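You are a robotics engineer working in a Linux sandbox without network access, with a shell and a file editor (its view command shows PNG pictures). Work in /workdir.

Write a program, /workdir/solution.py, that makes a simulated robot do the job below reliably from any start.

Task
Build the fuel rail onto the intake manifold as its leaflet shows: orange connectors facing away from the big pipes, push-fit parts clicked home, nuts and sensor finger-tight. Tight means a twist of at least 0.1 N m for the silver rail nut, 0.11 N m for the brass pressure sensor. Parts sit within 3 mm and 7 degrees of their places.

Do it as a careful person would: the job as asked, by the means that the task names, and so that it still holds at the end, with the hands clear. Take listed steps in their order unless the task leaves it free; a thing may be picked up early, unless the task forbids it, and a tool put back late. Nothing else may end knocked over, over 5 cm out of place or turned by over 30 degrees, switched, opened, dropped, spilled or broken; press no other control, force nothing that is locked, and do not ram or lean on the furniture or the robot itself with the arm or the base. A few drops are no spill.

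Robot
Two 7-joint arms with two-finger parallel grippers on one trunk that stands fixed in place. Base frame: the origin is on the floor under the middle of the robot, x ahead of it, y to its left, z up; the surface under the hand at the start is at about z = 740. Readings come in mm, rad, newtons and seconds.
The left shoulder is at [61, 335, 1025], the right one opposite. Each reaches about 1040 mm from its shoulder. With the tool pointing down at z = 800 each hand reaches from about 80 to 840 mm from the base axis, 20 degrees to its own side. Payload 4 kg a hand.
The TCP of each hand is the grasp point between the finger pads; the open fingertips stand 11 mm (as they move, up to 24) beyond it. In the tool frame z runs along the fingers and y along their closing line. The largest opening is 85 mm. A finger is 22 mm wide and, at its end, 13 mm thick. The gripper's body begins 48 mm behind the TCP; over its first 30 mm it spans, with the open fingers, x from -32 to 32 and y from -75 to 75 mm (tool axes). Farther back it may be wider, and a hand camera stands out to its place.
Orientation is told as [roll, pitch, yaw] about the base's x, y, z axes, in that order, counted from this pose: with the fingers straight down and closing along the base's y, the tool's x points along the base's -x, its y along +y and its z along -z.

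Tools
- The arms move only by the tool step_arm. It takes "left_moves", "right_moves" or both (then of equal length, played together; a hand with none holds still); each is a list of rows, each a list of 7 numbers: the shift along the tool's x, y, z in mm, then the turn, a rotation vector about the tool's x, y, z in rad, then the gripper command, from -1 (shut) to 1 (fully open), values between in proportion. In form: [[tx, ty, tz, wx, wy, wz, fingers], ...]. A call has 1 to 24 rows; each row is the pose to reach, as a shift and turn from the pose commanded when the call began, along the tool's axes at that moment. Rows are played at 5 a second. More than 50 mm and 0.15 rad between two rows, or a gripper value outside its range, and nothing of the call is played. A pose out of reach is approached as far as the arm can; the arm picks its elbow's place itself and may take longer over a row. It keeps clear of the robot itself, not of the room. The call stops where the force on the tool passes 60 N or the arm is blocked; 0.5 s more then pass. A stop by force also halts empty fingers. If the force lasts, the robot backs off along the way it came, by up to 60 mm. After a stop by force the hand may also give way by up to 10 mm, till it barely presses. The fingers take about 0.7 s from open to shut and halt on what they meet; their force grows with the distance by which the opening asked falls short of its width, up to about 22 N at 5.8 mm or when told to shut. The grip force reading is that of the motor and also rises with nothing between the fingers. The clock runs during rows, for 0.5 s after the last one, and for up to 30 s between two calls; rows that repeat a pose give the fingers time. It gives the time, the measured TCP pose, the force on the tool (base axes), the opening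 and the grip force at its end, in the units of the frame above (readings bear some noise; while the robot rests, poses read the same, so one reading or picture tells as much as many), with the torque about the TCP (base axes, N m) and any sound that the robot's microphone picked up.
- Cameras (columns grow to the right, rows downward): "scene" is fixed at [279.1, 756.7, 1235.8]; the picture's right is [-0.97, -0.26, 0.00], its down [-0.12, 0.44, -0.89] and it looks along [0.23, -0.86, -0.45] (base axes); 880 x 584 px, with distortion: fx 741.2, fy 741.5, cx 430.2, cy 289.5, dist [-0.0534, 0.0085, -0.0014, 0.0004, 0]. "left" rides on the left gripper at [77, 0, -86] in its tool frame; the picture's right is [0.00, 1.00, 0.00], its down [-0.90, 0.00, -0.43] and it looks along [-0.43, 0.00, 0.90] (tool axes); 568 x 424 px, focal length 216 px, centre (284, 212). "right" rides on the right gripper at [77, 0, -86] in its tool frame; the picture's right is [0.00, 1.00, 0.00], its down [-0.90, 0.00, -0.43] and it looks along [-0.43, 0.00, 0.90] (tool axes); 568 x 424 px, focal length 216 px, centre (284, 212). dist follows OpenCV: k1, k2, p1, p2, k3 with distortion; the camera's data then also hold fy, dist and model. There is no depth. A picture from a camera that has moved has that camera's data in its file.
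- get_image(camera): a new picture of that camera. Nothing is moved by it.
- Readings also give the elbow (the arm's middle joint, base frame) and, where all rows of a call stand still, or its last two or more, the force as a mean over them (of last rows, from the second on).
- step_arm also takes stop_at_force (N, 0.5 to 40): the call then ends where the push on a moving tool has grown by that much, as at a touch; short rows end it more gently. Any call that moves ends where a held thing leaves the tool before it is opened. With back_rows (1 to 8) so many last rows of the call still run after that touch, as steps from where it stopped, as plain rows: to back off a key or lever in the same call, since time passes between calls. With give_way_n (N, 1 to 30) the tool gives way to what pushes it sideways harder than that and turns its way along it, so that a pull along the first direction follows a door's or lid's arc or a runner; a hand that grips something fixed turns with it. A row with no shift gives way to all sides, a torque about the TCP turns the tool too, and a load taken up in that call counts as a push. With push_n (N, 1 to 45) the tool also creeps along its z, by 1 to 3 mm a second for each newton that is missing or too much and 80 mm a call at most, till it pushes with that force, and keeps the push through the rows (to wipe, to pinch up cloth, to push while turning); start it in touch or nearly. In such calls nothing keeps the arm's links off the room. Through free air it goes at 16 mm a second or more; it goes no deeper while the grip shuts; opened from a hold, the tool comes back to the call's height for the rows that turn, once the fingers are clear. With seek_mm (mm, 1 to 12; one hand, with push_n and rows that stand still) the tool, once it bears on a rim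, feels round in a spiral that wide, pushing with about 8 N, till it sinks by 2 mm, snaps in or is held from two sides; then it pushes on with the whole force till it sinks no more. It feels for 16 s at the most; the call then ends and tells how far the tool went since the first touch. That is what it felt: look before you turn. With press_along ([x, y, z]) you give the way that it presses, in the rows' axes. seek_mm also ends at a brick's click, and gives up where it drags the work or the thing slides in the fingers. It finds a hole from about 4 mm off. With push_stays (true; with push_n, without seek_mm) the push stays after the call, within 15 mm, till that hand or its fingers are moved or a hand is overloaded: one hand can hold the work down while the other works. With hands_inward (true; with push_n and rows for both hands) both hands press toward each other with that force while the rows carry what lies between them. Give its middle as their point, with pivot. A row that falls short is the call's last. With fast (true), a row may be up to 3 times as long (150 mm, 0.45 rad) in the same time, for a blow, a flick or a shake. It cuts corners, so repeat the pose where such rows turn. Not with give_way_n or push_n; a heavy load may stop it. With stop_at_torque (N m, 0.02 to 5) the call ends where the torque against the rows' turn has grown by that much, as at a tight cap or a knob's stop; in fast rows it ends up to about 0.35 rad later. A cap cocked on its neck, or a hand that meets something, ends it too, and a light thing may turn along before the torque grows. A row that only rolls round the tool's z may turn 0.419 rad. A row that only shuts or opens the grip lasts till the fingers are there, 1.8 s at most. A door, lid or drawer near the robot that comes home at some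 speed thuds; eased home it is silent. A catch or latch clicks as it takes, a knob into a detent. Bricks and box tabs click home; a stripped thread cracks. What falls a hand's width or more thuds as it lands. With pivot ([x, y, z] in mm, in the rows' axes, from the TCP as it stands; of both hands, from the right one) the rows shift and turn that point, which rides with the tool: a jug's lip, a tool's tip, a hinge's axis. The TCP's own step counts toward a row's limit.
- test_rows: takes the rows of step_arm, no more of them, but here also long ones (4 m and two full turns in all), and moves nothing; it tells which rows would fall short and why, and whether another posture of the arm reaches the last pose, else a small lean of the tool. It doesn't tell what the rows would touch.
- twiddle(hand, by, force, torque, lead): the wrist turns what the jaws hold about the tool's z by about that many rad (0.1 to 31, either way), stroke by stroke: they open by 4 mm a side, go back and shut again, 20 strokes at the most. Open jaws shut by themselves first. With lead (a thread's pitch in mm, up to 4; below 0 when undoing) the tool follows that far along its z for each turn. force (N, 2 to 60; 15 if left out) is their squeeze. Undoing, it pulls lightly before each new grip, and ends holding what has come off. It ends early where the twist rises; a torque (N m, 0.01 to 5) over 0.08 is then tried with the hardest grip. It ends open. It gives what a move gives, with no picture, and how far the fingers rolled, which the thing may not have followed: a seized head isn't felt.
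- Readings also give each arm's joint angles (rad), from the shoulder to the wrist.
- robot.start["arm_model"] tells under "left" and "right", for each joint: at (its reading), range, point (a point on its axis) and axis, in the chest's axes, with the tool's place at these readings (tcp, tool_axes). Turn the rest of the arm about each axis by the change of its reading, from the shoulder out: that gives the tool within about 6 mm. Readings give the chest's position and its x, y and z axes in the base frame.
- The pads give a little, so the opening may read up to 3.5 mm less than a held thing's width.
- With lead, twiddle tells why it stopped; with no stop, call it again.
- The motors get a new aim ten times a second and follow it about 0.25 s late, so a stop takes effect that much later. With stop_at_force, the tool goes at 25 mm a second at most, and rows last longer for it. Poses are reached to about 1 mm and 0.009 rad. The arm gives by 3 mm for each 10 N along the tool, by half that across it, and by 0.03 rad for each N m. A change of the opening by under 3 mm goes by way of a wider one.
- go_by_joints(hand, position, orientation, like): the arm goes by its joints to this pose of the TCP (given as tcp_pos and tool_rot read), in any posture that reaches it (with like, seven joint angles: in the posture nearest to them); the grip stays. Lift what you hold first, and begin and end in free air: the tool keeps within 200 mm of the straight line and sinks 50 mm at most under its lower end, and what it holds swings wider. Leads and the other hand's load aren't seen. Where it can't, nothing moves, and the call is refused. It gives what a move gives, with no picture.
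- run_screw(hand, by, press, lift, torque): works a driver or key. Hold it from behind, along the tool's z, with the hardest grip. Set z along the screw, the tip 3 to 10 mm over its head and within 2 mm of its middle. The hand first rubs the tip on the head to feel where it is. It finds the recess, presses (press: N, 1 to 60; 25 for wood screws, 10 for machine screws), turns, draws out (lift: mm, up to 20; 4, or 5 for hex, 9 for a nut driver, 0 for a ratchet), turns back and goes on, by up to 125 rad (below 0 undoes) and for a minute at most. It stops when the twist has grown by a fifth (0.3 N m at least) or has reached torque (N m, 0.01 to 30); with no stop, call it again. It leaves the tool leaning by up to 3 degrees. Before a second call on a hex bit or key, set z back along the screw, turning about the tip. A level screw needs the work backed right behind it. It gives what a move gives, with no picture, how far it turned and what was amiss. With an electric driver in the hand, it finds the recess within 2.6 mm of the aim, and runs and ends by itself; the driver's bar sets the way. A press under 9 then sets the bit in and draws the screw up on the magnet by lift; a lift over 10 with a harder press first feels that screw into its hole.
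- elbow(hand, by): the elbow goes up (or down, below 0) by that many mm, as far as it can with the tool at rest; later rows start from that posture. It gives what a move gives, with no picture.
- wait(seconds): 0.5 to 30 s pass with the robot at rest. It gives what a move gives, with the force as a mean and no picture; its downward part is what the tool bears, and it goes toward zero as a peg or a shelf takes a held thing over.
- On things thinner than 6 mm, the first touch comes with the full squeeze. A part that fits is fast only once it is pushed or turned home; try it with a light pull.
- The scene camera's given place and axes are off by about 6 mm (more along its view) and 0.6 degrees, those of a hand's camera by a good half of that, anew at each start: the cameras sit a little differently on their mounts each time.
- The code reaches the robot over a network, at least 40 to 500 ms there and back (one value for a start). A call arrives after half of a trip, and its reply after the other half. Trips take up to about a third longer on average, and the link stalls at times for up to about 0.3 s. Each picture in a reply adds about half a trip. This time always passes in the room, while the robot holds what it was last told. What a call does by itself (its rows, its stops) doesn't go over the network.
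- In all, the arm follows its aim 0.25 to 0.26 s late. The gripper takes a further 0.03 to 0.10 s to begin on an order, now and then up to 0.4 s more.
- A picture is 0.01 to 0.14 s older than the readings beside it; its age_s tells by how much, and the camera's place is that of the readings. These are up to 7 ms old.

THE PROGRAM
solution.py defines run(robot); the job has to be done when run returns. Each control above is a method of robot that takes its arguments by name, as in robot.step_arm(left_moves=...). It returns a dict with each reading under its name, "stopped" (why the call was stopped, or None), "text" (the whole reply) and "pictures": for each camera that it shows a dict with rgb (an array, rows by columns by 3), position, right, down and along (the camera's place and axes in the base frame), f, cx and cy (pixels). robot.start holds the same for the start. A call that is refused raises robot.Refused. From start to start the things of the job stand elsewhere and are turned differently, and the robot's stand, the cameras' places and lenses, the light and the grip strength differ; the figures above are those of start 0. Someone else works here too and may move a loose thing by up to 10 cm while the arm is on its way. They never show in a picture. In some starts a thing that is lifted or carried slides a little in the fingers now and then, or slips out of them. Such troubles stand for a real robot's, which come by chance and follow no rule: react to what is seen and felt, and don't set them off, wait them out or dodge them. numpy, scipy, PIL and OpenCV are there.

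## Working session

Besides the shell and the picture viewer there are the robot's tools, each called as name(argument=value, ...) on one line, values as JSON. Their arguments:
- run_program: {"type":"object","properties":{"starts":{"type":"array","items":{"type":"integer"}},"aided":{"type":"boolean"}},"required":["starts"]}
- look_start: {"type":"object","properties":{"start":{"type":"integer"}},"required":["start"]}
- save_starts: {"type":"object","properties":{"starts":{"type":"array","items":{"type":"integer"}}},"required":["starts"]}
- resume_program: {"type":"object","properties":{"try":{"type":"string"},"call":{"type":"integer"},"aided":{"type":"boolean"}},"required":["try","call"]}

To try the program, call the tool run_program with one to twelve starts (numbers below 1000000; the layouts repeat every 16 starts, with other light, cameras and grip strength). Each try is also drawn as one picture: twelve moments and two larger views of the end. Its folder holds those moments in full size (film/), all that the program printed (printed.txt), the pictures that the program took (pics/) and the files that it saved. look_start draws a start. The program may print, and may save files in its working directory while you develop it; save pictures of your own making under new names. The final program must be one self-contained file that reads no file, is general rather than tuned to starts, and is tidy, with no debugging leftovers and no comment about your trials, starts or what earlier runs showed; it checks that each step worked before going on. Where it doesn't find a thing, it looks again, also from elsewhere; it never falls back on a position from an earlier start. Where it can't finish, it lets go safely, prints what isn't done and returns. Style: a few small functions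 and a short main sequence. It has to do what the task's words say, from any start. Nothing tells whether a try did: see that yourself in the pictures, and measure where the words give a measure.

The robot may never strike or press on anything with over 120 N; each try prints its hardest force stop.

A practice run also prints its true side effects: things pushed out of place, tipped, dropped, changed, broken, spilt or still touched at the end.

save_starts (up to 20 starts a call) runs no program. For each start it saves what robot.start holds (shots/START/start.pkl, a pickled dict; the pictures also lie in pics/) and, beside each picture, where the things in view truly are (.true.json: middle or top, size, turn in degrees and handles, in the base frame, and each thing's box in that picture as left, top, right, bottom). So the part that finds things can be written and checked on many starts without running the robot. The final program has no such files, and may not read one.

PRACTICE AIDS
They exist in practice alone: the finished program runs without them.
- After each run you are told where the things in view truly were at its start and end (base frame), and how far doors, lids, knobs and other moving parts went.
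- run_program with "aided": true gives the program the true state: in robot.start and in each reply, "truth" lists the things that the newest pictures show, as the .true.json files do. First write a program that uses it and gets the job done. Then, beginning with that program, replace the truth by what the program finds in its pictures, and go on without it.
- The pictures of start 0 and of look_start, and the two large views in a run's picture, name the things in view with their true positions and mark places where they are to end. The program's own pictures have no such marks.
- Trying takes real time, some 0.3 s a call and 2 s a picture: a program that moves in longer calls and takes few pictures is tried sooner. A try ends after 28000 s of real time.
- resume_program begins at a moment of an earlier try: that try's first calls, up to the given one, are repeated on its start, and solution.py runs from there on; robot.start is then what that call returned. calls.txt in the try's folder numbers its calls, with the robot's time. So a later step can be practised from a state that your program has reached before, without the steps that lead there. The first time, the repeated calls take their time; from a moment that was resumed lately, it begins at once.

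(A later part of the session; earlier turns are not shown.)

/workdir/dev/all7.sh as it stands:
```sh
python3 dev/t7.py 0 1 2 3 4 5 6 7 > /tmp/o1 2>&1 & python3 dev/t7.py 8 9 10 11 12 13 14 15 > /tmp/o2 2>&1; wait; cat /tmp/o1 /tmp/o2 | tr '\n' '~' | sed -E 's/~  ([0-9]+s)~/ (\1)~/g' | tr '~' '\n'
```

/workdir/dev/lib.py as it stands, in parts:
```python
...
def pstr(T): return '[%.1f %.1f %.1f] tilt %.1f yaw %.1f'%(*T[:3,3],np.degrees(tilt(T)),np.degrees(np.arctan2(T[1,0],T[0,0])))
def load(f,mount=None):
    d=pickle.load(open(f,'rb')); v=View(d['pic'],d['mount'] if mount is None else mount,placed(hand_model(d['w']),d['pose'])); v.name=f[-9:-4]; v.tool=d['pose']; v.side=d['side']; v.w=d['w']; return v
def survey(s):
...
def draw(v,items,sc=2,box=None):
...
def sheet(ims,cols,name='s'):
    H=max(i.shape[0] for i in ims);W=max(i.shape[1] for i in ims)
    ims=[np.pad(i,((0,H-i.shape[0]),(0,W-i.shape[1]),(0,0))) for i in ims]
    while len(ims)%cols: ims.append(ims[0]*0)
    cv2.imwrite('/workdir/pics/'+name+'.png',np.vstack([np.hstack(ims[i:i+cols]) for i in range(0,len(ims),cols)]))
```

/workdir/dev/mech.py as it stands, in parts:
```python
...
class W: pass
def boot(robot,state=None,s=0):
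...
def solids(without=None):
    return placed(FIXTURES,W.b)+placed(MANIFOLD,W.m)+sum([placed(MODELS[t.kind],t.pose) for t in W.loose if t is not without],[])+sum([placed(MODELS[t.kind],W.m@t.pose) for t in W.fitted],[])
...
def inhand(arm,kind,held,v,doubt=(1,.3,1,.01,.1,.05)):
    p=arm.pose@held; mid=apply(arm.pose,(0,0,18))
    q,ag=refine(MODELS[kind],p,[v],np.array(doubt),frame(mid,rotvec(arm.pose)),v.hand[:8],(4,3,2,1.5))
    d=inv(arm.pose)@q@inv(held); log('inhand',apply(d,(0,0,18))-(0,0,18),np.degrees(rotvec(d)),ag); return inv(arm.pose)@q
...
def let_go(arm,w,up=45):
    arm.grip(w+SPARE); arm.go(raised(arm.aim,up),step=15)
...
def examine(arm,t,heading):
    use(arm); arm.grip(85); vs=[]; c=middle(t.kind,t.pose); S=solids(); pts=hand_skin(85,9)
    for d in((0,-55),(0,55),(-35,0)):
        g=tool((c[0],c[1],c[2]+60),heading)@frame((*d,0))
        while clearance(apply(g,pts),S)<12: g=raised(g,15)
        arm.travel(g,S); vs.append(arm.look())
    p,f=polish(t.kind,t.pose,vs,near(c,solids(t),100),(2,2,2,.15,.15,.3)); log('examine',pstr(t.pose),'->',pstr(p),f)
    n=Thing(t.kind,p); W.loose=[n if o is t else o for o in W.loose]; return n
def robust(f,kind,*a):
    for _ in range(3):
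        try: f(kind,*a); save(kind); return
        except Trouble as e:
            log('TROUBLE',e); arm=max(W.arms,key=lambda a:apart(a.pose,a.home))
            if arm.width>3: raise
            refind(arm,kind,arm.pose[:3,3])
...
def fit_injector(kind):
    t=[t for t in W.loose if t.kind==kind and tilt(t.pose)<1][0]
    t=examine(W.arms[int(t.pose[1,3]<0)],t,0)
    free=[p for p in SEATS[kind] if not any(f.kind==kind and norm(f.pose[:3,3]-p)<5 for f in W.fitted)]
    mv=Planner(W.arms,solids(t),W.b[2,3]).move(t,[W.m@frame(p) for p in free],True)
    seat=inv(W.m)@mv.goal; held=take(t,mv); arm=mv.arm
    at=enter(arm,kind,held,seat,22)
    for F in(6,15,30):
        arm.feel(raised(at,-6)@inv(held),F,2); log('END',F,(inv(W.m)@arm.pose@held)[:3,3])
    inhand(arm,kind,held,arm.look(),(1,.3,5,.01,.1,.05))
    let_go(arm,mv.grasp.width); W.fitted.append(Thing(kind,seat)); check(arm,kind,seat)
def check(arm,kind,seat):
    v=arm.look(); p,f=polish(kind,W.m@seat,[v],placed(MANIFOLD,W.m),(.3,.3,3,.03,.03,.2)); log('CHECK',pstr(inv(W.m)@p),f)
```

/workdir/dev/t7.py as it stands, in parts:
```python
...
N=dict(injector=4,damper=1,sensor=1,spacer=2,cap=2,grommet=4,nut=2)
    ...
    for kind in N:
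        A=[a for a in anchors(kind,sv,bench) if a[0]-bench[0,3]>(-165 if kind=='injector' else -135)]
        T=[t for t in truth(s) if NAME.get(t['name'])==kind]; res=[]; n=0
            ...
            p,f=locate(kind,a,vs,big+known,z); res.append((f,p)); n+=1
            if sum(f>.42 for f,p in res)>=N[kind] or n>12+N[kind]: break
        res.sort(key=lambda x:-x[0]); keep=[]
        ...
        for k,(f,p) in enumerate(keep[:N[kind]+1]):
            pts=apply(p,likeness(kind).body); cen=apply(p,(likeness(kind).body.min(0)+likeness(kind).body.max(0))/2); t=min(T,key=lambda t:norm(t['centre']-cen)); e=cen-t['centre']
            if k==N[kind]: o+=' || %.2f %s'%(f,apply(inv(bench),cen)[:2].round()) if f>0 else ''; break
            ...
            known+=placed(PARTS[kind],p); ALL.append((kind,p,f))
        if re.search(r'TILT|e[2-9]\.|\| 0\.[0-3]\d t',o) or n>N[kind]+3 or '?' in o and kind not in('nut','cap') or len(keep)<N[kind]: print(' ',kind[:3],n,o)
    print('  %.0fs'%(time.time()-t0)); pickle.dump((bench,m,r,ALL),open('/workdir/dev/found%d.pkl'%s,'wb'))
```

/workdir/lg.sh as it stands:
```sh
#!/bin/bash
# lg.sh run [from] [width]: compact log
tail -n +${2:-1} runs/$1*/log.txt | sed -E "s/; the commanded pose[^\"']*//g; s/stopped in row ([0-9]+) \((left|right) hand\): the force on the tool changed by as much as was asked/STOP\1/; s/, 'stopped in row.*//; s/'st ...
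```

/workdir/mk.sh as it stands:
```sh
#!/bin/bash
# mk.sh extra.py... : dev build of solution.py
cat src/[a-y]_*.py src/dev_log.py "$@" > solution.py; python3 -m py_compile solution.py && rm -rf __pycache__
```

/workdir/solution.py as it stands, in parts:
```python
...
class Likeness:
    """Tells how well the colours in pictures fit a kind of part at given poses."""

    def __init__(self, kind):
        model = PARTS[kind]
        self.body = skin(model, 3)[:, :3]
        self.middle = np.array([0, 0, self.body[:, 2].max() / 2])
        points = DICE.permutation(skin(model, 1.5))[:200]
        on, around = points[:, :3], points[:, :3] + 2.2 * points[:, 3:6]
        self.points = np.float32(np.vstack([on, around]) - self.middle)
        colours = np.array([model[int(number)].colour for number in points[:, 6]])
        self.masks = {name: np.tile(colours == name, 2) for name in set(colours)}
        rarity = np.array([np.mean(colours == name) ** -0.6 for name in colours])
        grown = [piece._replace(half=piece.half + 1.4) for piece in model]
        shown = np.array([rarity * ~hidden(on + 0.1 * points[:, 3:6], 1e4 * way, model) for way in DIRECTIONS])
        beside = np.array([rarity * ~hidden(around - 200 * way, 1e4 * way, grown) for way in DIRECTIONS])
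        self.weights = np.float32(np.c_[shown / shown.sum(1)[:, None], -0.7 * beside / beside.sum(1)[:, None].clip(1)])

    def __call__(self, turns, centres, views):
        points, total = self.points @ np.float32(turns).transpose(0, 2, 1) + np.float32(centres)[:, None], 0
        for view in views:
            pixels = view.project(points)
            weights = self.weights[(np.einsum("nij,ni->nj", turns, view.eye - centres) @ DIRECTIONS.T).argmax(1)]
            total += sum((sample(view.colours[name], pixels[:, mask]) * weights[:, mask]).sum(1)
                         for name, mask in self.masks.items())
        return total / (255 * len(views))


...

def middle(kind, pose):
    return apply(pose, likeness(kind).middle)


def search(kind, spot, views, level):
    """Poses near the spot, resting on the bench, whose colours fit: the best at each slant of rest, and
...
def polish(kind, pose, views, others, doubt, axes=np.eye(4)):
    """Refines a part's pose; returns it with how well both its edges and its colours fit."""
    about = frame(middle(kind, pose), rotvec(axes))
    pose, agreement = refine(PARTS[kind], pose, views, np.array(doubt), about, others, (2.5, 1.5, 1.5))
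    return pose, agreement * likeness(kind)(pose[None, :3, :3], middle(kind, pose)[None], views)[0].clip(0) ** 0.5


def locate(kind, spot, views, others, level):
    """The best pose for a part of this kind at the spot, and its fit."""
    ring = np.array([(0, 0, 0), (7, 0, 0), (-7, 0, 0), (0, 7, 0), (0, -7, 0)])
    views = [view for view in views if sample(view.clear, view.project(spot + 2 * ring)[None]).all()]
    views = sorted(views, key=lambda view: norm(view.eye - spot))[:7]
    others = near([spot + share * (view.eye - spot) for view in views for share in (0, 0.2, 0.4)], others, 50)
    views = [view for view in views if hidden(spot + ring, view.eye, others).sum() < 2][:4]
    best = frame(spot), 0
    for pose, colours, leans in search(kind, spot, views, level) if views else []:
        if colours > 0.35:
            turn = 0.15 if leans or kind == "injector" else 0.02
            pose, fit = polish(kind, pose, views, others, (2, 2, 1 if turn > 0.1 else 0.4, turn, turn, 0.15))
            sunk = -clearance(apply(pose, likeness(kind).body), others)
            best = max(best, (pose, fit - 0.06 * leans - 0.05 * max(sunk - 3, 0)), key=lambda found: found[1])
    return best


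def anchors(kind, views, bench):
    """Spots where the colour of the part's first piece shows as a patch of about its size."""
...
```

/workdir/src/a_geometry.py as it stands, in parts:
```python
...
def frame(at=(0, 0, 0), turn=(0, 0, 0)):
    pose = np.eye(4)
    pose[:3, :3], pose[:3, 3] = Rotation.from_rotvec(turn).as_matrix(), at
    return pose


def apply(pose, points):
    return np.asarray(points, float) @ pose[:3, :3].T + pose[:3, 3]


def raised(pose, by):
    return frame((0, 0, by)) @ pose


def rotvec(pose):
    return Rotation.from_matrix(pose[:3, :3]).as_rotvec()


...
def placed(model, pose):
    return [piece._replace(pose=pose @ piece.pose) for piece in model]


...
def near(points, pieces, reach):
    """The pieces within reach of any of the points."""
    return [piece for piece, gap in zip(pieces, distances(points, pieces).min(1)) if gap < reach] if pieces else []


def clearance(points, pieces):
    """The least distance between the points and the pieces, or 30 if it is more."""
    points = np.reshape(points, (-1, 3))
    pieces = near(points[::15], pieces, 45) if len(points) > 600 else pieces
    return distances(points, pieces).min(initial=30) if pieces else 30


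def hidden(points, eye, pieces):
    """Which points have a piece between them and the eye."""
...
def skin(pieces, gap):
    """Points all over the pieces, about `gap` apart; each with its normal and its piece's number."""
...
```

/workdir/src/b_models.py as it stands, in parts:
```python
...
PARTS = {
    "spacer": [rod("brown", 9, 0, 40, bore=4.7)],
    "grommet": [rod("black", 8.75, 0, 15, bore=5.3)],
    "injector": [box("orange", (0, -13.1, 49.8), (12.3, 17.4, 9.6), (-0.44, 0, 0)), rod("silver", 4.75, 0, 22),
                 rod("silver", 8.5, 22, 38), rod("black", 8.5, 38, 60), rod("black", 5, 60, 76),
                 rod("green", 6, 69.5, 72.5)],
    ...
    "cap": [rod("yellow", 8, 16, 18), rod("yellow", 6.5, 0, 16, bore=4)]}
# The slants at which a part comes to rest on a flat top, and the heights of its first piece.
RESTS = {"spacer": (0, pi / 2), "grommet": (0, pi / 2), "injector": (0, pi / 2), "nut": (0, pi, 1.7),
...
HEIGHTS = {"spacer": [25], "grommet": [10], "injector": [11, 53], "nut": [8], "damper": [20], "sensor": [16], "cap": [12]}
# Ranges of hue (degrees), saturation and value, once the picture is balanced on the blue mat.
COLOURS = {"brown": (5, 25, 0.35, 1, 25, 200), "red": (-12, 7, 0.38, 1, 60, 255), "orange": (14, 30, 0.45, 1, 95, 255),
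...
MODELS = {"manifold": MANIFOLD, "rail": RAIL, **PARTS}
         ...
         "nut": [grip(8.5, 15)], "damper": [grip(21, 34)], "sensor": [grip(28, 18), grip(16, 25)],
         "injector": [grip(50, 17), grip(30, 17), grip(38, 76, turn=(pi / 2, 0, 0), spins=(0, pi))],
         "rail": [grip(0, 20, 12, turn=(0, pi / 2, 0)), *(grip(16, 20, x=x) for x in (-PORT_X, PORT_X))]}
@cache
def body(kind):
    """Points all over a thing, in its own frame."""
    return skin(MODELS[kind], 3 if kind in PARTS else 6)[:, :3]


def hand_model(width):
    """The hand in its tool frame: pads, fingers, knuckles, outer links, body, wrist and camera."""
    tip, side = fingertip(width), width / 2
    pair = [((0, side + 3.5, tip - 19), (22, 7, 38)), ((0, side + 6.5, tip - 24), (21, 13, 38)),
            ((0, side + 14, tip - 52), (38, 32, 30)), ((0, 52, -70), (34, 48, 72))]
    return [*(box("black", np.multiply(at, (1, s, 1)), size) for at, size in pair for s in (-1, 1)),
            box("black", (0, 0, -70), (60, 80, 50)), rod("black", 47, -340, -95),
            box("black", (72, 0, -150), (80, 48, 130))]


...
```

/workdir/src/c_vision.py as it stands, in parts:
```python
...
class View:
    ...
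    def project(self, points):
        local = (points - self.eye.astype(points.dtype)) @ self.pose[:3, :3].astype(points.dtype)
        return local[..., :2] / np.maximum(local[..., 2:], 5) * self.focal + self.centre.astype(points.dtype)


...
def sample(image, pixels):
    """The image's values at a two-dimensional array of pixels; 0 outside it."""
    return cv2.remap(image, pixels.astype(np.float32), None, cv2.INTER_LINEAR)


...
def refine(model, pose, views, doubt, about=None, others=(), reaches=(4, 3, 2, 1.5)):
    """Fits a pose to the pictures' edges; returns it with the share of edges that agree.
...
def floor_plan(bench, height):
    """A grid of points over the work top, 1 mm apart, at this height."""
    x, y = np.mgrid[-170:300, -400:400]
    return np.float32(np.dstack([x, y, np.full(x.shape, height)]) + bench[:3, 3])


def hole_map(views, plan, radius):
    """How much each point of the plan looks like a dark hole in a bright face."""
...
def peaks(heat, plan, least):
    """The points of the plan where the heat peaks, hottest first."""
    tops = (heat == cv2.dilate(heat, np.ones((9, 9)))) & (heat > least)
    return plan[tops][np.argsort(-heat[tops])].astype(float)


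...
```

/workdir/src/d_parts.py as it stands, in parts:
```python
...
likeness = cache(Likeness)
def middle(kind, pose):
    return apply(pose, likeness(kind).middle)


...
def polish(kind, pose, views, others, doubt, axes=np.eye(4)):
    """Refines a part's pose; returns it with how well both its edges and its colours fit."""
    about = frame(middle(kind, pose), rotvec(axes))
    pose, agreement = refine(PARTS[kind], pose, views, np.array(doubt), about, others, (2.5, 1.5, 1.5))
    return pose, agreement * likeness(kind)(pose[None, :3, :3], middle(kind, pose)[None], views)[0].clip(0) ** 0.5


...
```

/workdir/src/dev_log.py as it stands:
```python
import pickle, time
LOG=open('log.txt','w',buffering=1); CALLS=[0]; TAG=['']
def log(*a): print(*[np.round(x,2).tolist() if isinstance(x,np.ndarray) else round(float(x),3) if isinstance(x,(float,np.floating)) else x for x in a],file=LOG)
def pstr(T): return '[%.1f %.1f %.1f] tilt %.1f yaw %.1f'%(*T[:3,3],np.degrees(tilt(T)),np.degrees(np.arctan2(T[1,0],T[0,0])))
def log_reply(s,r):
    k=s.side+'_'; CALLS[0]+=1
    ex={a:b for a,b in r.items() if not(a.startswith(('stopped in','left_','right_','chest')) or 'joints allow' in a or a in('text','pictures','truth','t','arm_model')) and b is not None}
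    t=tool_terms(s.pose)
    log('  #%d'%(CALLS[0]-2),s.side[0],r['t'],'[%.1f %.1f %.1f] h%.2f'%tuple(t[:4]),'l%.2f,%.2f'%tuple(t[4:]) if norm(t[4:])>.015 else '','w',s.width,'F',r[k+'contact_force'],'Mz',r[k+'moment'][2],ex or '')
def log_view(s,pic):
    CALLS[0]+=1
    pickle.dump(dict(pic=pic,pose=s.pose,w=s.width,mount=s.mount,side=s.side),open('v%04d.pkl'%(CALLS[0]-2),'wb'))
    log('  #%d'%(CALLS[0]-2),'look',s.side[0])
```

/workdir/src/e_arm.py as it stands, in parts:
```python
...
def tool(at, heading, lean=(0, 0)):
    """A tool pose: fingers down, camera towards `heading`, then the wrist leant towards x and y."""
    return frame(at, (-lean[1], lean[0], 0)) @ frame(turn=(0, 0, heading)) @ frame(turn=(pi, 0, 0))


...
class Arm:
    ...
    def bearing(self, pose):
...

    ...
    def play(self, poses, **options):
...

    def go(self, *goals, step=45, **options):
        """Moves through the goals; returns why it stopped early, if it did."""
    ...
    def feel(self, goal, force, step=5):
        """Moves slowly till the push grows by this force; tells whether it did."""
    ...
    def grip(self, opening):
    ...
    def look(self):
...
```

View /workdir/pics/s.png

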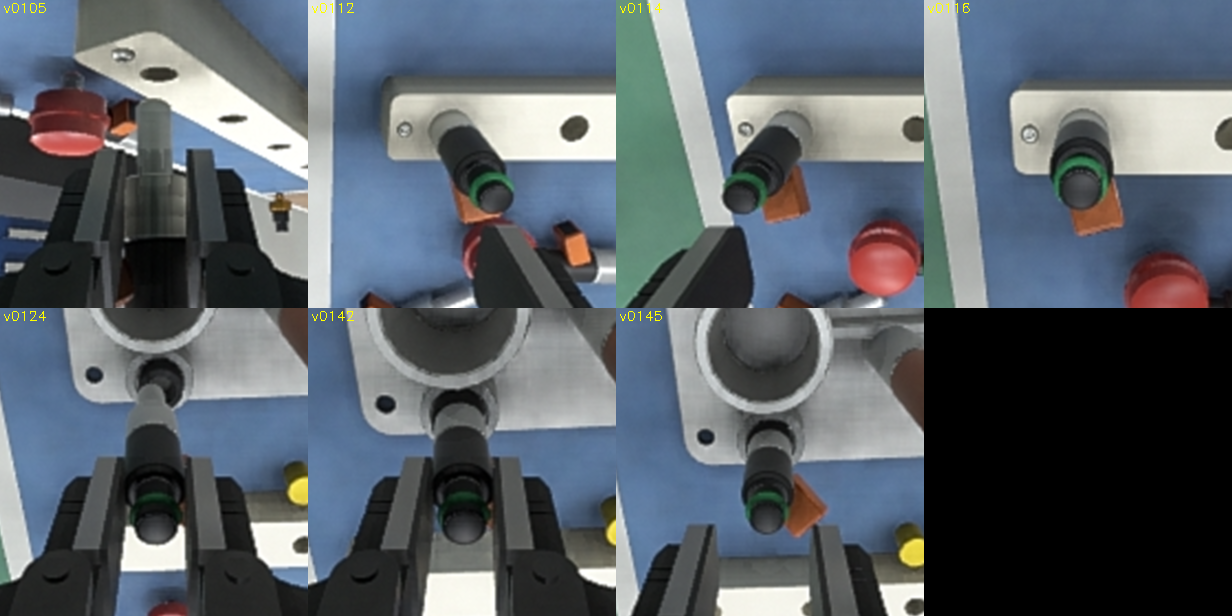

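```bash
cd /workdir; python3 - <<'E'
p='/workdir/dev/mech.py'; s=open(p).read()
s=s.replace('''    p,f=polish(t.kind,t.pose,vs,near(c,solids(t),100),(2,2,2,.15,.15,.3))''','''    p,f=polish(t.kind,best_spin(t.kind,t.pose,vs),vs,near(c,solids(t),100),(2,2,2,.15,.15,.3))''')
s=s.replace("polish(kind,W.m@seat,[v]","polish(kind,best_spin(kind,W.m@seat,[v]),[v]")
s+='''
def best_spin(kind,pose,vs):
    P=np.array([pose@frame(turn=(0,0,a)) for a in np.arange(0,6.28,.1)])
    return P[likeness(kind)(P[:,:3,:3],np.tile(middle(kind,pose),(len(P),1)),vs).argmax()] if kind=='injector' else pose
def pull(arm,by=5):
    a=arm.aim; arm.feel(raised(a,by),6,1); log('PULL',arm.pose[2,3]-a[2,3],arm.force); arm.feel(raised(a,-3),6,2)
'''
s=s.replace('''    inhand(arm,kind,held,arm.look(),(1,.3,5,.01,.1,.05))
''','''    pull(arm)
''').replace("for F in(6,15,30)","for F in(6,15,30,40)")
open(p,'w').write(s)
E
cat > dev/x7.py <<'E'
def run(robot):
    boot(robot,'/workdir/runs/013_start0/st_injector_109.pkl')
    robust(fit_injector,'injector')
E
./mk.sh dev/mech.py dev/x7.py; sed -n 108,110p runs/013_start0/calls.txt
```

```text
108 233.5 s step_arm
109 235.3 s step_arm
110 236.9 s step_arm
```

resume_program(try="013_start0", call=109)

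```text
start 0: the program ran to its end; ended at 275 s after 27 calls; force stops 0; side effects: none; picture: runs/014_start0/film.png
truly, at the start (base frame, mm): intake manifold middle [550.0, 1.0, 803.0], turned -90.0 degrees; fuel rail middle [643.0, 3.0, 778.0], turned -90.0 degrees; injector grommet middle [381.0, 195.0, 747.0], turned 130.0 degrees; injector grommet middle [358.0, -10.0, 747.0], turned -179.0 degrees; injector grommet middle [432.0, -204.0, 747.0], turned 174.0 degrees; injector grommet middle [435.0, 254.0, 747.0], turned 137.0 degrees; rail spacer middle [362.0, -83.0, 760.0], turned -148.0 degrees; rail spacer middle [480.0, -284.0, 760.0], turned -66.0 degrees; brass pressure sensor middle [330.0, -221.0, 760.0], turned 144.0 degrees; red pulse damper middle [368.0, 144.0, 757.0], turned -89.0 degrees; fuel injector middle [360.0, 92.0, 748.0], turned 178.0 degrees; fuel injector middle [495.0, 240.0, 748.0], turned -167.0 degrees; fuel injector middle [322.0, 183.0, 748.0], turned -150.0 degrees; fuel injector middle [699.0, 7.0, 748.0], turned 0.0 degrees; silver rail nut middle [381.0, -201.0, 745.0], turned 9.0 degrees; yellow dust cap middle [478.0, -6.0, 749.0], turned 65.0 degrees
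truly, at the end (base frame, mm): intake manifold middle [550.0, 0.0, 803.0], turned -89.0 degrees; fuel rail middle [643.0, 3.0, 778.0], turned -90.0 degrees; injector grommet middle [523.0, 48.0, 768.0], turned 176.0 degrees; injector grommet middle [526.0, -145.0, 770.0], turned 159.0 degrees; injector grommet middle [432.0, -204.0, 747.0], turned 174.0 degrees; injector grommet middle [523.0, 144.0, 768.0], turned 123.0 degrees; rail spacer middle [556.0, 96.0, 825.0], turned -114.0 degrees; rail spacer middle [558.0, -96.0, 825.0], turned -36.0 degrees; brass pressure sensor middle [330.0, -221.0, 760.0], turned 144.0 degrees; red pulse damper middle [368.0, 144.0, 757.0], turned -89.0 degrees; fuel injector middle [360.0, 92.0, 748.0], turned 178.0 degrees; fuel injector middle [515.0, 145.0, 792.0], turned -98.0 degrees; fuel injector middle [322.0, 183.0, 748.0], turned -150.0 degrees; fuel injector middle [699.0, 7.0, 748.0], turned 0.0 degrees; silver rail nut middle [381.0, -201.0, 745.0], turned 9.0 degrees; yellow dust cap middle [478.0, -6.0, 749.0], turned 65.0 degrees
```

```bash
cd /workdir; ./lg.sh 014 | sed -n '/examine/,$p'; ls runs/014_start0/v*.pkl | tr '\n' ' '; cat runs/014_start0/calls.txt | tail -3
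```

```text
examine [435.2 178.0 744.0] tilt 0.0 yaw -120.0 -> [434.4 177.0 745.7] tilt 0.7 yaw -66.4 0.529
TAKE injector [434.4 177.0 745.7] tilt 0.7 yaw -66.4 w 17
 #118 l 247.2 [400.7 177.0 842.2] h-0.00 w 24.9 
 #119 l 249.4 [435.9 176.9 859.8] h0.20 w 24.9 
 #120 l 250.4 [433.3 178.4 835.9] h0.20 w 24.9 
 #121 l 252.2 [434.7 177.1 814.5] h0.20 w 24.9 
 #122 l 253.4 [434.7 177.1 815.0] h0.20 w 16.7 
 #123 l 254.8 [435.3 175.7 860.6] h0.19 w 16.7 
 #124 l 257.4 [521.2 146.4 852.7] h-0.20 w 16.7 
 #125 look l
manifold [0.92,-0.07,0.22] -0.078 0.76
inhand [-0.69,0.02,0.42] [-0.12,0.71,0.04] 0.677
 #126 l 259.1 [521.6 145.3 847.2] h-0.20 w 16.7 
 #127 l 260.9 [522.0 144.5 840.2] h-0.20 w 16.7 
peck 0 0 False [-0.42,0.05,17.51]
 #128 l 263.9 [522.5 144.4 824.2] h-0.21 w 16.7 {"STOP11's line,as far along as the tool got",'heard': 'snap'}
END 6 [-144.86,0.34,15.5]
 #129 l 265.5 [522.2 144.5 824.2] h-0.20 w 16.7 F [-1.7,1.6,13.3] Mz -0.11 
END 15 [-144.53,1.07,15.52]
 #130 l 267.1 [522.8 144.3 818.7] h-0.20 w 16.7 F [0.3,2.5,16.4] Mz -0.05 
END 30 [-144.04,1.69,10.02]
 #131 l 268.1 [523.0 144.2 818.6] h-0.20 w 16.7 F [-0.7,2.0,17.4] Mz -0.03 
END 40 [-144.19,1.38,9.91]
 #132 l 270.1 [523.1 144.2 818.6] h-0.20 w 16.7 F [1.1,1.2,8.5] 
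PULL 1.334 [1.1,1.2,8.5]
 #133 l 271.4 [523.0 144.2 818.6] h-0.20 w 16.7 {"STOP3's line,as far along as the tool got"}
 #134 l 272.6 [521.2 143.7 818.7] h-0.20 w 25.0 
 #135 l 274.2 [521.6 142.9 865.2] h-0.20 w 25.0 
 #136 look l
CHECK [-144.3 -0.3 15.5] tilt 0.4 yaw -6.9 0.54
SAVE injector 136
runs/014_start0/v0113.pkl runs/014_start0/v0115.pkl runs/014_start0/v0117.pkl runs/014_start0/v0125.pkl runs/014_start0/v0136.pkl 134 272.6 s step_arm
135 274.2 s step_arm
136 274.5 s get_image
```

```bash
cd /workdir; cat > dev/q1.py <<'E'
exec(open('/workdir/dev/lib.py').read())
vs=[load('/workdir/runs/014_start0/v%04d.pkl'%n) for n in (113,115,117)]
p=frame((434.4,177,745.7),(0,0,np.radians(-66.4)))
ims=[]
for y in (-80,-73,-66,-60):
    q,f=polish('injector',frame((434.4,177,745.7),(0,0,np.radians(y))),vs,[],(2,2,2,.15,.15,.3)); print(y,pstr(q),f)
for v in vs: ims.append(draw(v,[placed(PARTS['injector'],p)],4,((430,178,795),38)))
v=load('/workdir/runs/014_start0/v0136.pkl'); ims.append(draw(v,[placed(PARTS['injector'],frame((522.7,144.3,755),(0,0,np.radians(-97))))],4,((520,144,800),38)))
sheet(ims,4)
E
python3 dev/q1.py
```

```text
-80 [434.6 177.1 745.9] tilt 0.5 yaw -74.4 0.430647
-73 [434.5 177.2 745.7] tilt 0.5 yaw -68.0 0.520097
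-66 [434.5 177.2 745.8] tilt 0.6 yaw -67.2 0.51523274
-60 [434.5 177.1 746.0] tilt 0.7 yaw -65.9 0.51427335
```

View /workdir/pics/s.png

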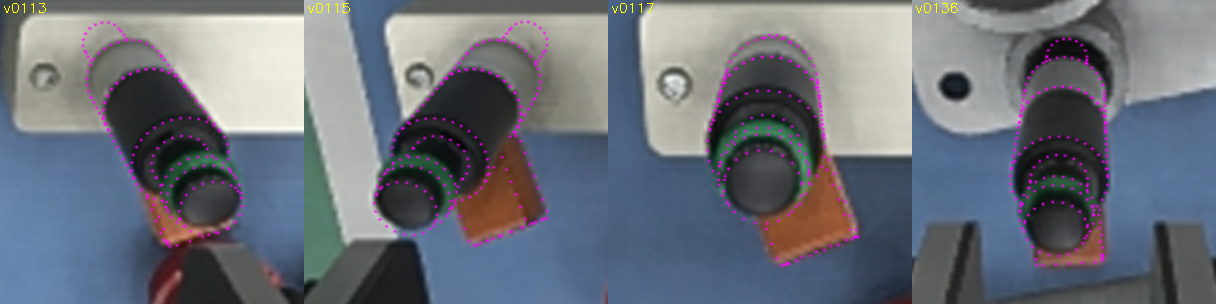

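```bash
cd /workdir; sed -i "s/'w',s.width,'F'/'w',s.width,'j%.2f'%s.wrist if J7[0] else '','F'/; s/^LOG=/J7=[0]; LOG=/" src/dev_log.py
cat > dev/x7.py <<'E'
def run(robot):
    boot(robot,'/workdir/runs/014_start0/st_injector_136.pkl'); J7[0]=1
    arm=W.arms[0]; seat=W.m@W.fitted[-1].pose
    g=tool(apply(seat,(0,0,70.5)),-.2)
    arm.go(raised(g,25)); arm.feel(g,5); arm.grip(0)
    arm.go(g@frame(turn=(0,0,-.06))); arm.go(g@frame(turn=(0,0,-.12)))
    let_go(arm,17); check(arm,'injector',W.fitted[-1].pose)
    arm.go(raised(g,25)); arm.feel(g,5); arm.grip(0)
    for d in(2,4,6): arm.go(raised(g,d))
    arm.feel(g,5); let_go(arm,17); check(arm,'injector',W.fitted[-1].pose)
    arm.go(raised(arm.aim,100))
    for p,h in(((520,144),0),((520,144),-2),((520,144),-3),((520,144),-3.3),((520,-140),-3.14),((420,300),-2.5),((420,300),-3.0)):
        arm.go(tool((*p,960),h)); log('b',arm.bearing(arm.pose))
    a=arm.aim; arm.play([a@frame(turn=(0,0,.14*k)) for k in(1,2,3)])
E
./mk.sh dev/mech.py dev/x7.py
```

```text
(no output)
```

resume_program(try="014_start0", call=136)

```text
start 0: the program ran to its end; ended at 319 s after 27 calls; force stops 0; side effects: none; picture: runs/015_start0/film.png
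truly, at the start (base frame, mm): intake manifold middle [550.0, 1.0, 803.0], turned -90.0 degrees; fuel rail middle [643.0, 3.0, 778.0], turned -90.0 degrees; injector grommet middle [381.0, 195.0, 747.0], turned 130.0 degrees; injector grommet middle [358.0, -10.0, 747.0], turned -179.0 degrees; injector grommet middle [432.0, -204.0, 747.0], turned 174.0 degrees; injector grommet middle [435.0, 254.0, 747.0], turned 137.0 degrees; rail spacer middle [362.0, -83.0, 760.0], turned -148.0 degrees; rail spacer middle [480.0, -284.0, 760.0], turned -66.0 degrees; brass pressure sensor middle [330.0, -221.0, 760.0], turned 144.0 degrees; red pulse damper middle [368.0, 144.0, 757.0], turned -89.0 degrees; fuel injector middle [360.0, 92.0, 748.0], turned 178.0 degrees; fuel injector middle [495.0, 240.0, 748.0], turned -167.0 degrees; fuel injector middle [322.0, 183.0, 748.0], turned -150.0 degrees; fuel injector middle [699.0, 7.0, 748.0], turned 0.0 degrees; silver rail nut middle [381.0, -201.0, 745.0], turned 9.0 degrees; yellow dust cap middle [478.0, -6.0, 749.0], turned 65.0 degrees
truly, at the end (base frame, mm): intake manifold middle [550.0, 0.0, 803.0], turned -89.0 degrees; fuel rail middle [643.0, 3.0, 778.0], turned -90.0 degrees; injector grommet middle [523.0, 48.0, 768.0], turned 176.0 degrees; injector grommet middle [526.0, -145.0, 770.0], turned 160.0 degrees; injector grommet middle [432.0, -204.0, 747.0], turned 174.0 degrees; injector grommet middle [522.0, 144.0, 768.0], turned 123.0 degrees; rail spacer middle [556.0, 96.0, 825.0], turned -114.0 degrees; brass pressure sensor middle [330.0, -221.0, 760.0], turned 144.0 degrees; red pulse damper middle [368.0, 144.0, 757.0], turned -89.0 degrees; fuel injector middle [360.0, 92.0, 748.0], turned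 178.0 degrees; fuel injector middle [515.0, 145.0, 793.0], turned -96.0 degrees; fuel injector middle [322.0, 183.0, 748.0], turned -150.0 degrees; fuel injector middle [699.0, 7.0, 748.0], turned 0.0 degrees; silver rail nut middle [381.0, -201.0, 745.0], turned 9.0 degrees; yellow dust cap middle [478.0, -6.0, 749.0], turned 65.0 degrees; silver rail nut middle [512.0, -218.0, 745.0], turned -69.0 degrees
```

```bash
cd /workdir; ./lg.sh 015 3
```

```text
 #137 l 275.9 [522.9 144.6 854.5] h-0.20 w 24.7 j0.09 
 #138 l 277.9 [520.7 142.9 827.8] h-0.20 w 24.7 j0.10 
 #139 l 279.1 [520.6 143.1 827.9] h-0.20 w 16.9 j0.10 {'heard': 'pop'}
 #140 l 280.1 [521.0 143.1 827.8] h-0.14 w 16.9 j0.05 F [-1.6,0.6,2.3] 
 #141 l 281.0 [521.8 143.6 827.6] h-0.08 w 16.9 j0.01 F [-1.2,-0.9,4.2] 
 #142 l 282.6 [521.9 143.6 827.6] h-0.08 w 24.6 j0.00 Mz -0.03 
 #143 l 284.2 [523.1 143.9 872.2] h-0.08 w 24.6 j-0.03 
 #144 look l
CHECK [-143.7 -0.3 14.1] tilt 0.4 yaw 1.0 0.582
 #145 l 286.5 [522.5 145.5 850.3] h-0.20 w 24.6 j0.08 
 #146 l 288.5 [522.9 143.9 823.2] h-0.20 w 24.6 j0.09 
 #147 l 289.6 [522.7 144.3 823.1] h-0.20 w 16.7 j0.10 Mz -0.05 {'heard': 'snap'}
 #148 l 290.6 [521.7 143.2 826.1] h-0.20 w 16.7 j0.09 {'heard': 'pop'}
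 #149 l 291.6 [522.3 144.4 827.6] h-0.20 w 16.7 j0.10 
 #150 l 292.6 [522.1 144.4 829.7] h-0.20 w 16.7 j0.10 
 #151 l 293.9 [522.6 144.0 824.1] h-0.20 w 16.7 j0.09 
 #152 l 295.1 [522.8 144.1 824.1] h-0.20 w 24.7 j0.09 Mz 0.03 
 #153 l 296.7 [522.4 144.2 869.8] h-0.20 w 24.7 j0.06 
 #154 look l
CHECK [-144.4 -1.5 17.6] tilt 2.2 yaw -5.7 0.535
 #155 l 298.7 [523.7 143.4 969.2] h-0.20 w 24.7 j0.02 Mz -0.03 
 #156 l 299.9 [520.3 143.3 960.0] h-0.00 w 24.7 j-0.16 
b -0.396
 #157 l 303.9 [520.4 143.7 959.6] h-2.00 w 24.7 j1.61 
b -0.396
 #158 l 306.4 [520.4 144.0 959.3] h-3.00 w 24.7 j2.51 Mz -0.04 
b -0.393
 #159 l 307.8 [520.4 144.7 959.6] h2.98 w 24.7 j2.77 
b -0.395
 #160 l 310.8 [521.4 -139.3 958.9] h-3.14 w 24.7 j2.27 
b -0.798
 #161 l 314.6 [418.4 300.9 960.2] h-2.50 w 24.7 j2.40 
b -0.097
 #162 l 316.9 [419.3 299.4 960.4] h-2.99 w 24.7 j2.87 Mz 0.03 
b -0.101
 #163 l 318.6 [419.3 299.8 960.0] h2.87 w 24.7 j3.06 Mz -0.03 
```

```bash
cd /workdir
python3 - <<'E'
p='/workdir/src/b_models.py'; s=open(p).read()
a=s.index('# The slants at which'); b=s.index('# Ranges of hue')
s=s[:a]+'''# The slants at which a part comes to rest, and the patches that give it away: colour, radius, height.
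RESTS = {"spacer": (0, pi / 2), "grommet": (0, pi / 2), "injector": (0, pi / 2), "nut": (0, pi, 1.7),
         "damper": (0, pi, 1.4), "sensor": (0, pi, 1.75), "cap": (0, pi, 1.5)}
PATCHES = {"spacer": [("brown", 9, 30), ("brown", 9, 12)], "grommet": [("black", 9, 10)], "nut": [("silver", 7, 8)],
           "injector": [("orange", 6, 11), ("orange", 6, 53)], "damper": [("red", 15, 20)],
           "sensor": [("brass", 11, 16), ("black", 8, 32)], "cap": [("yellow", 8, 12)]}
'''+s[b:]
s=s.replace('"injector": [grip(50, 17), ','"injector": [grip(50, 17, spins=(0, pi)), ')
open(p,'w').write(s)
E
cat > src/d_parts.py <<'E'
# ---------------------------------------------------------------- finding the small parts

DICE = np.random.default_rng(0)
DIRECTIONS = Rotation.random(200, DICE).apply([0, 0, 1])


class Likeness:
    """Tells how well the colours in pictures fit a kind of part at given poses."""

    def __init__(self, kind):
        model = PARTS[kind]
        points = DICE.permutation(skin(model, 1.5))[:160]
        points = points[np.argsort(points[:, 6])]
        on, around = points[:, :3], points[:, :3] + 2.2 * points[:, 3:6]
        self.points = np.float32(np.vstack([on, around]))
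        colours = np.array([model[int(number)].colour for number in points[:, 6]])
        self.masks = {name: np.tile(colours == name, 2) for name in set(colours)}
        rarity = np.array([np.mean(colours == name) ** -0.6 for name in colours])
        grown = [piece._replace(half=piece.half + 1.4) for piece in model]
        shown = np.array([rarity * ~hidden(on + 0.1 * points[:, 3:6], 1e4 * way, model) for way in DIRECTIONS])
        beside = np.array([rarity * ~hidden(around - 200 * way, 1e4 * way, grown) for way in DIRECTIONS])
        self.weights = np.float32(np.c_[shown / shown.sum(1)[:, None], -0.7 * beside / beside.sum(1)[:, None].clip(1)])

    def __call__(self, poses, views):
        total = 0
        for view in views:
            seen = np.float32(inv(view.pose) @ poses)
            x, y, z = (seen[:, :3, :3] @ self.points.T + seen[:, :3, 3:]).transpose(1, 0, 2)
            pixels = np.stack([x / z * view.focal + view.centre[0], y / z * view.focal + view.centre[1]], -1)
            weights = self.weights[(np.einsum("nij,ni->nj", seen[:, :3, :3], seen[:, :3, 3]) @ DIRECTIONS.T).argmin(1)]
            total += sum((sample(view.colours[name], pixels[:, mask]) * weights[:, mask]).sum(1)
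                         for name, mask in self.masks.items())
        return total / (255 * len(views))


likeness = cache(Likeness)


def resting(kind, places, level):
    """Poses that touch the level, from rows of: x and y of the first piece, yaw, slant and roll."""
    poses = np.tile(np.eye(4), (len(places), 1, 1))
    poses[:, :3, :3] = Rotation.from_euler("ZYZ", places[:, 2:]).as_matrix()
    poses[:, :2, 3] = places[:, :2] - poses[:, :2, :3] @ MODELS[kind][0].pose[:3, 3]
    poses[:, 2, 3] = level - (poses[:, 2, :3] @ body(kind).T).min(1) + 5 * (kind == "injector") * poses[:, 2, 2] ** 8
    return poses


def search(kind, spot, views, level):
    """Poses near the spot whose colours fit: the best at each slant of rest, and the best that lean on
    something. Each comes with its fit and whether it leans."""
    long, rests = kind == "injector", RESTS[kind]
    starts = np.array([(group, *spot[:2], yaw, slant, roll) for group, slant in enumerate([*rests, 0.6, 1.25, 1.9, 2.4])
                       for yaw in np.arange(0, 2 * pi, 0.4 if long else 0.8) for roll in (0, pi)[:1 + long]])
    group, x = starts[:, 0], starts[:, 1:]
    for size, kept in ((1, 8), (0.8, 5), (0.7, 3), (0.6, 2), (0.5, 2), (0.4, 2), (0.3, 1), (0.25, 1), (0.2, 1), (0.1, 1)):
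        steps = DICE.normal(0, size * np.array([5, 5, 0.3, 0.3, 0.5 * long]), (24, *x.shape))
        steps *= DICE.random(steps.shape) < 0.7
        steps[0], steps[:, group < len(rests), 3] = 0, 0
        fits = likeness(kind)(resting(kind, (x + steps).reshape(-1, 5), level), views).reshape(24, -1)
        x, fits = (x + steps)[fits.argmax(0), np.arange(len(x))], fits.max(0)
        order = np.argsort(-fits)
        keep = [k for g in set(group) for k in order[group[order] == g][:kept] if fits[k] > fits.max() - 0.15 - 0.4 * size]
        x, fits, group = x[keep], fits[keep], group[keep]
        if fits.max() < 0.4 - 0.25 * size:
            return []
    return list(zip(resting(kind, x, level), fits, group >= len(rests)))


def polish(kind, pose, views, others, doubt, axes=np.eye(4)):
    """Refines a part's pose; returns it with how well both its edges and its colours fit."""
    about = frame(middle(kind, pose), rotvec(axes))
    pose, agreement = refine(PARTS[kind], pose, views, np.array(doubt), about, others, (2.5, 1.5, 1.5))
    return pose, agreement * likeness(kind)(pose[None], views)[0].clip(0) ** 0.5


def locate(kind, spot, views, others, level):
    """The best pose for a part of this kind at the spot, and its fit."""
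    around = spot + 12 * np.array([(0, 0, 0), (1, 0, 0), (-1, 0, 0), (0, 1, 0), (0, -1, 0)])
    views = [view for view in views if sample(view.clear, view.project(around)[None]).all()]
    views = sorted(views, key=lambda view: norm(view.eye - spot) + 200 * hidden(spot[None], view.eye, others)[0])[:4]
    others = near([spot + share * (view.eye - spot) for view in views for share in (0, 0.2, 0.4)] + [spot], others, 50)
    best = frame(spot), 0
    for pose, _, leans in search(kind, spot, views, level) if views else []:
        turn = 0.15 if leans or kind == "injector" else 0.003
        pose, fit = polish(kind, pose, views, others, (2, 2, 1 if turn > 0.1 else 0.4, turn, turn, 0.15))
        sunk = -clearance(apply(pose, body(kind)[body(kind)[:, 2] > 25 * (kind == "injector")]), others)
        best = max(best, (pose, fit - 0.06 * leans - 0.05 * max(sunk - 3, 0)), key=lambda found: found[1])
    return best


def patches(kind, views, bench):
    """Spots where a telling colour of the part shows in about its size, the clearest first."""
    for colour, radius, height in PATCHES[kind]:
        plan, total, count = floor_plan(bench, height), 0, 1e-20
        for view in views:
            pixels = view.project(plan)
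            weight = sample(view.clear, pixels) * (((plan - np.float32(view.eye))[..., :2] ** 2).sum(2) + 4e4) ** -2
            total, count = total + sample(view.colours[colour], pixels) * weight / 255, count + weight
        heat, wide = (cv2.GaussianBlur(total / count, (0, 0), k * radius) for k in (0.7, 1.6))
        if kind == "nut":
            heat += 0.6 * hole_map(views, floor_plan(bench, 11), 4)
        yield from peaks(heat - 0.8 * wide, plan, 0.1 if colour in ("black", "silver") else 0.04)


E
python3 - <<'E'
p='/workdir/src/b_models.py'; s=open(p).read()
s=s.replace('''def hand_model(width):''','''def middle(kind, pose):
    return apply(pose, (0, 0, (body(kind)[:, 2].min() + body(kind)[:, 2].max()) / 2))


def hand_model(width):''')
open(p,'w').write(s)
p='/workdir/dev/t7.py'; s=open(p).read()
s=s.replace("likeness(kind).body","body(kind)").replace("anchors(","patches(").replace(" or n>12+N[kind]"," or n>40").replace("n>N[kind]+3","n>N[kind]+8")
open(p,'w').write(s)
E
time bash dev/all7.sh
```

```text
START 0
  nut 11  | 0.71 t0 e0.6,0.6 | 0.44 t97 ?[  79. -216.] || 0.39 [184. 165.] (52s)
START 1
  inj 4  | 0.64 t89 e0.6,-0.4 | 0.61 t89 e0.2,-0.7 | 0.60 t90 e1.0,-0.1 | 0.46 t5 e2.7,-0.0
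  dam 1  | 0.42 t32 e4.5,-7.5 TILT 135
  cap 2  | 0.61 t0 ?[ -12. -151.] | 0.38 t54 e1.9,3.6 TILT 86 (33s)
START 2
  nut 41  | 0.70 t0 e0.0,0.2 | 0.40 t84 ?[-124. -131.] || 0.37 [ 35. 249.] (94s)
START 3 (34s)
START 4
  inj 12  | 0.58 t89 e1.1,-0.6 | 0.51 t90 e0.4,-0.8 | 0.45 t91 e0.7,0.6 | 0.37 t69 e6.4,3.7 || 0.11 [-104.  -49.]
  gro 5  | 0.71 t6 e0.7,1.2 TILT 0 | 0.69 t0 e0.9,-0.4 | 0.68 t0 e0.8,-0.2 | 0.45 t0 ?[-58. 125.]
  nut 41  | 0.68 t0 e0.6,-0.1 | 0.32 t97 ?[ 187. -157.] || 0.31 [233. 181.] (109s)
START 5
  sen 23  | 0.50 t0 e0.6,-0.0 || 0.18 [ -88. -223.]
  spa 35  | 0.57 t0 e0.6,-0.4 | 0.22 t167 e2.9,0.1 TILT 0 || 0.17 [-85. 242.] (67s)
START 6
  dam 1  | 0.36 t46 e2.9,-4.5 TILT 180
  sen 41  | 0.38 t0 e1.4,-0.1 || 0.16 [  60. -250.] (65s)
START 7
  spa 41  | 0.38 t1 e0.5,0.0 | 0.36 t12 e5.2,1.0 TILT 0 || 0.11 [-86.  55.] (45s)
START 8
  dam 1  | 0.26 t80 e3.7,1.1
  sen 1  | 0.46 t0 e2.3,0.2
  spa 18  | 0.49 t0 e0.5,0.1 | 0.46 t2 e0.6,-0.3 || 0.21 [-120.   28.] (44s)
START 9
  dam 1  | 0.52 t50 e7.9,-4.8 TILT 113 (37s)
START 10
  inj 14  | 0.65 t88 e0.7,-0.7 | 0.64 t88 e0.3,-0.9 | 0.62 t87 e2.6,-5.1 | 0.33 t89 e0.6,0.2
  sen 19  | 0.60 t0 e0.8,0.2 || 0.24 [  3. 344.] (66s)
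START 11
  inj 11  | 0.61 t90 e0.7,-0.3 | 0.52 t89 e0.4,0.0 | 0.50 t90 e0.1,0.2 | 0.32 t2 e1.8,1.2 || 0.14 [  34. -228.]
  sen 41  | 0.41 t4 e1.3,-0.0 || 0.17 [   2. -406.] (89s)
START 12
  inj 10  | 0.55 t89 e0.6,-0.0 | 0.55 t89 e0.2,-0.6 | 0.54 t93 e0.2,-0.1 | 0.25 t89 e3.5,6.7
  sen 11  | 0.44 t0 e0.7,-0.1 || 0.14 [-122. -282.]
  spa 41  | 0.48 t0 e0.8,-0.9 | 0.27 t21 e7.7,2.0 TILT 0 || 0.08 [-118.    2.] (67s)
START 13
  inj 11  | 0.65 t89 e0.6,0.2 | 0.58 t88 e0.7,0.8 | 0.53 t89 e0.4,1.1 | 0.35 t89 e4.0,-0.7 || 0.12 [-123.  286.] (48s)
START 14
  spa 41  | 0.55 t0 e0.8,-0.3 | 0.33 t174 e2.0,-0.1 || 0.18 [-101.  -76.] (53s)
START 15
  spa 31  | 0.51 t0 e0.2,-0.6 | 0.37 t0 e0.3,-0.3 || 0.13 [-97.  78.] (46s)
real	8m34.549s
user	16m2.385s
sys	0m7.029s
```

```bash
cd /workdir; cat > dev/t11.py <<'E'
exec(open('/workdir/dev/lib.py').read())
# t11.py s:kind:k ... zoomed overlays + colour share of first piece
ims=[]
for a in sys.argv[1:]:
    s,kind,k=a.split(':'); vs,bench=survey(int(s)); b,m,r,A=pickle.load(open('/workdir/dev/found%s.pkl'%s,'rb'))
    p=[p for kk,p,f in A if kk==kind][int(k)]; c=middle(kind,p)
    vs=sorted([v for v in vs if sample(v.clear,v.project(c[None,None]))[0,0]],key=lambda v:norm(v.eye-c))[:4]
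    for v in vs:
        ims.append(draw(v,[placed(PARTS[kind],p)] if v is not vs[1] else [],3,(c,28)))
    v.rgb=np.dstack([v.colours[PARTS[kind][0].colour]]*3); v=vs[0]; v.rgb=np.dstack([v.colours[PARTS[kind][0].colour]]*3); ims.append(draw(v,[],3,(c,28)))
sheet(ims,10)
E
python3 dev/t11.py 5:spacer:1 7:spacer:1 12:spacer:1 14:spacer:1 6:damper:0 9:damper:0 8:damper:0 1:damper:0 6:sensor:0 12:injector:3
```

```text
(no output)
```

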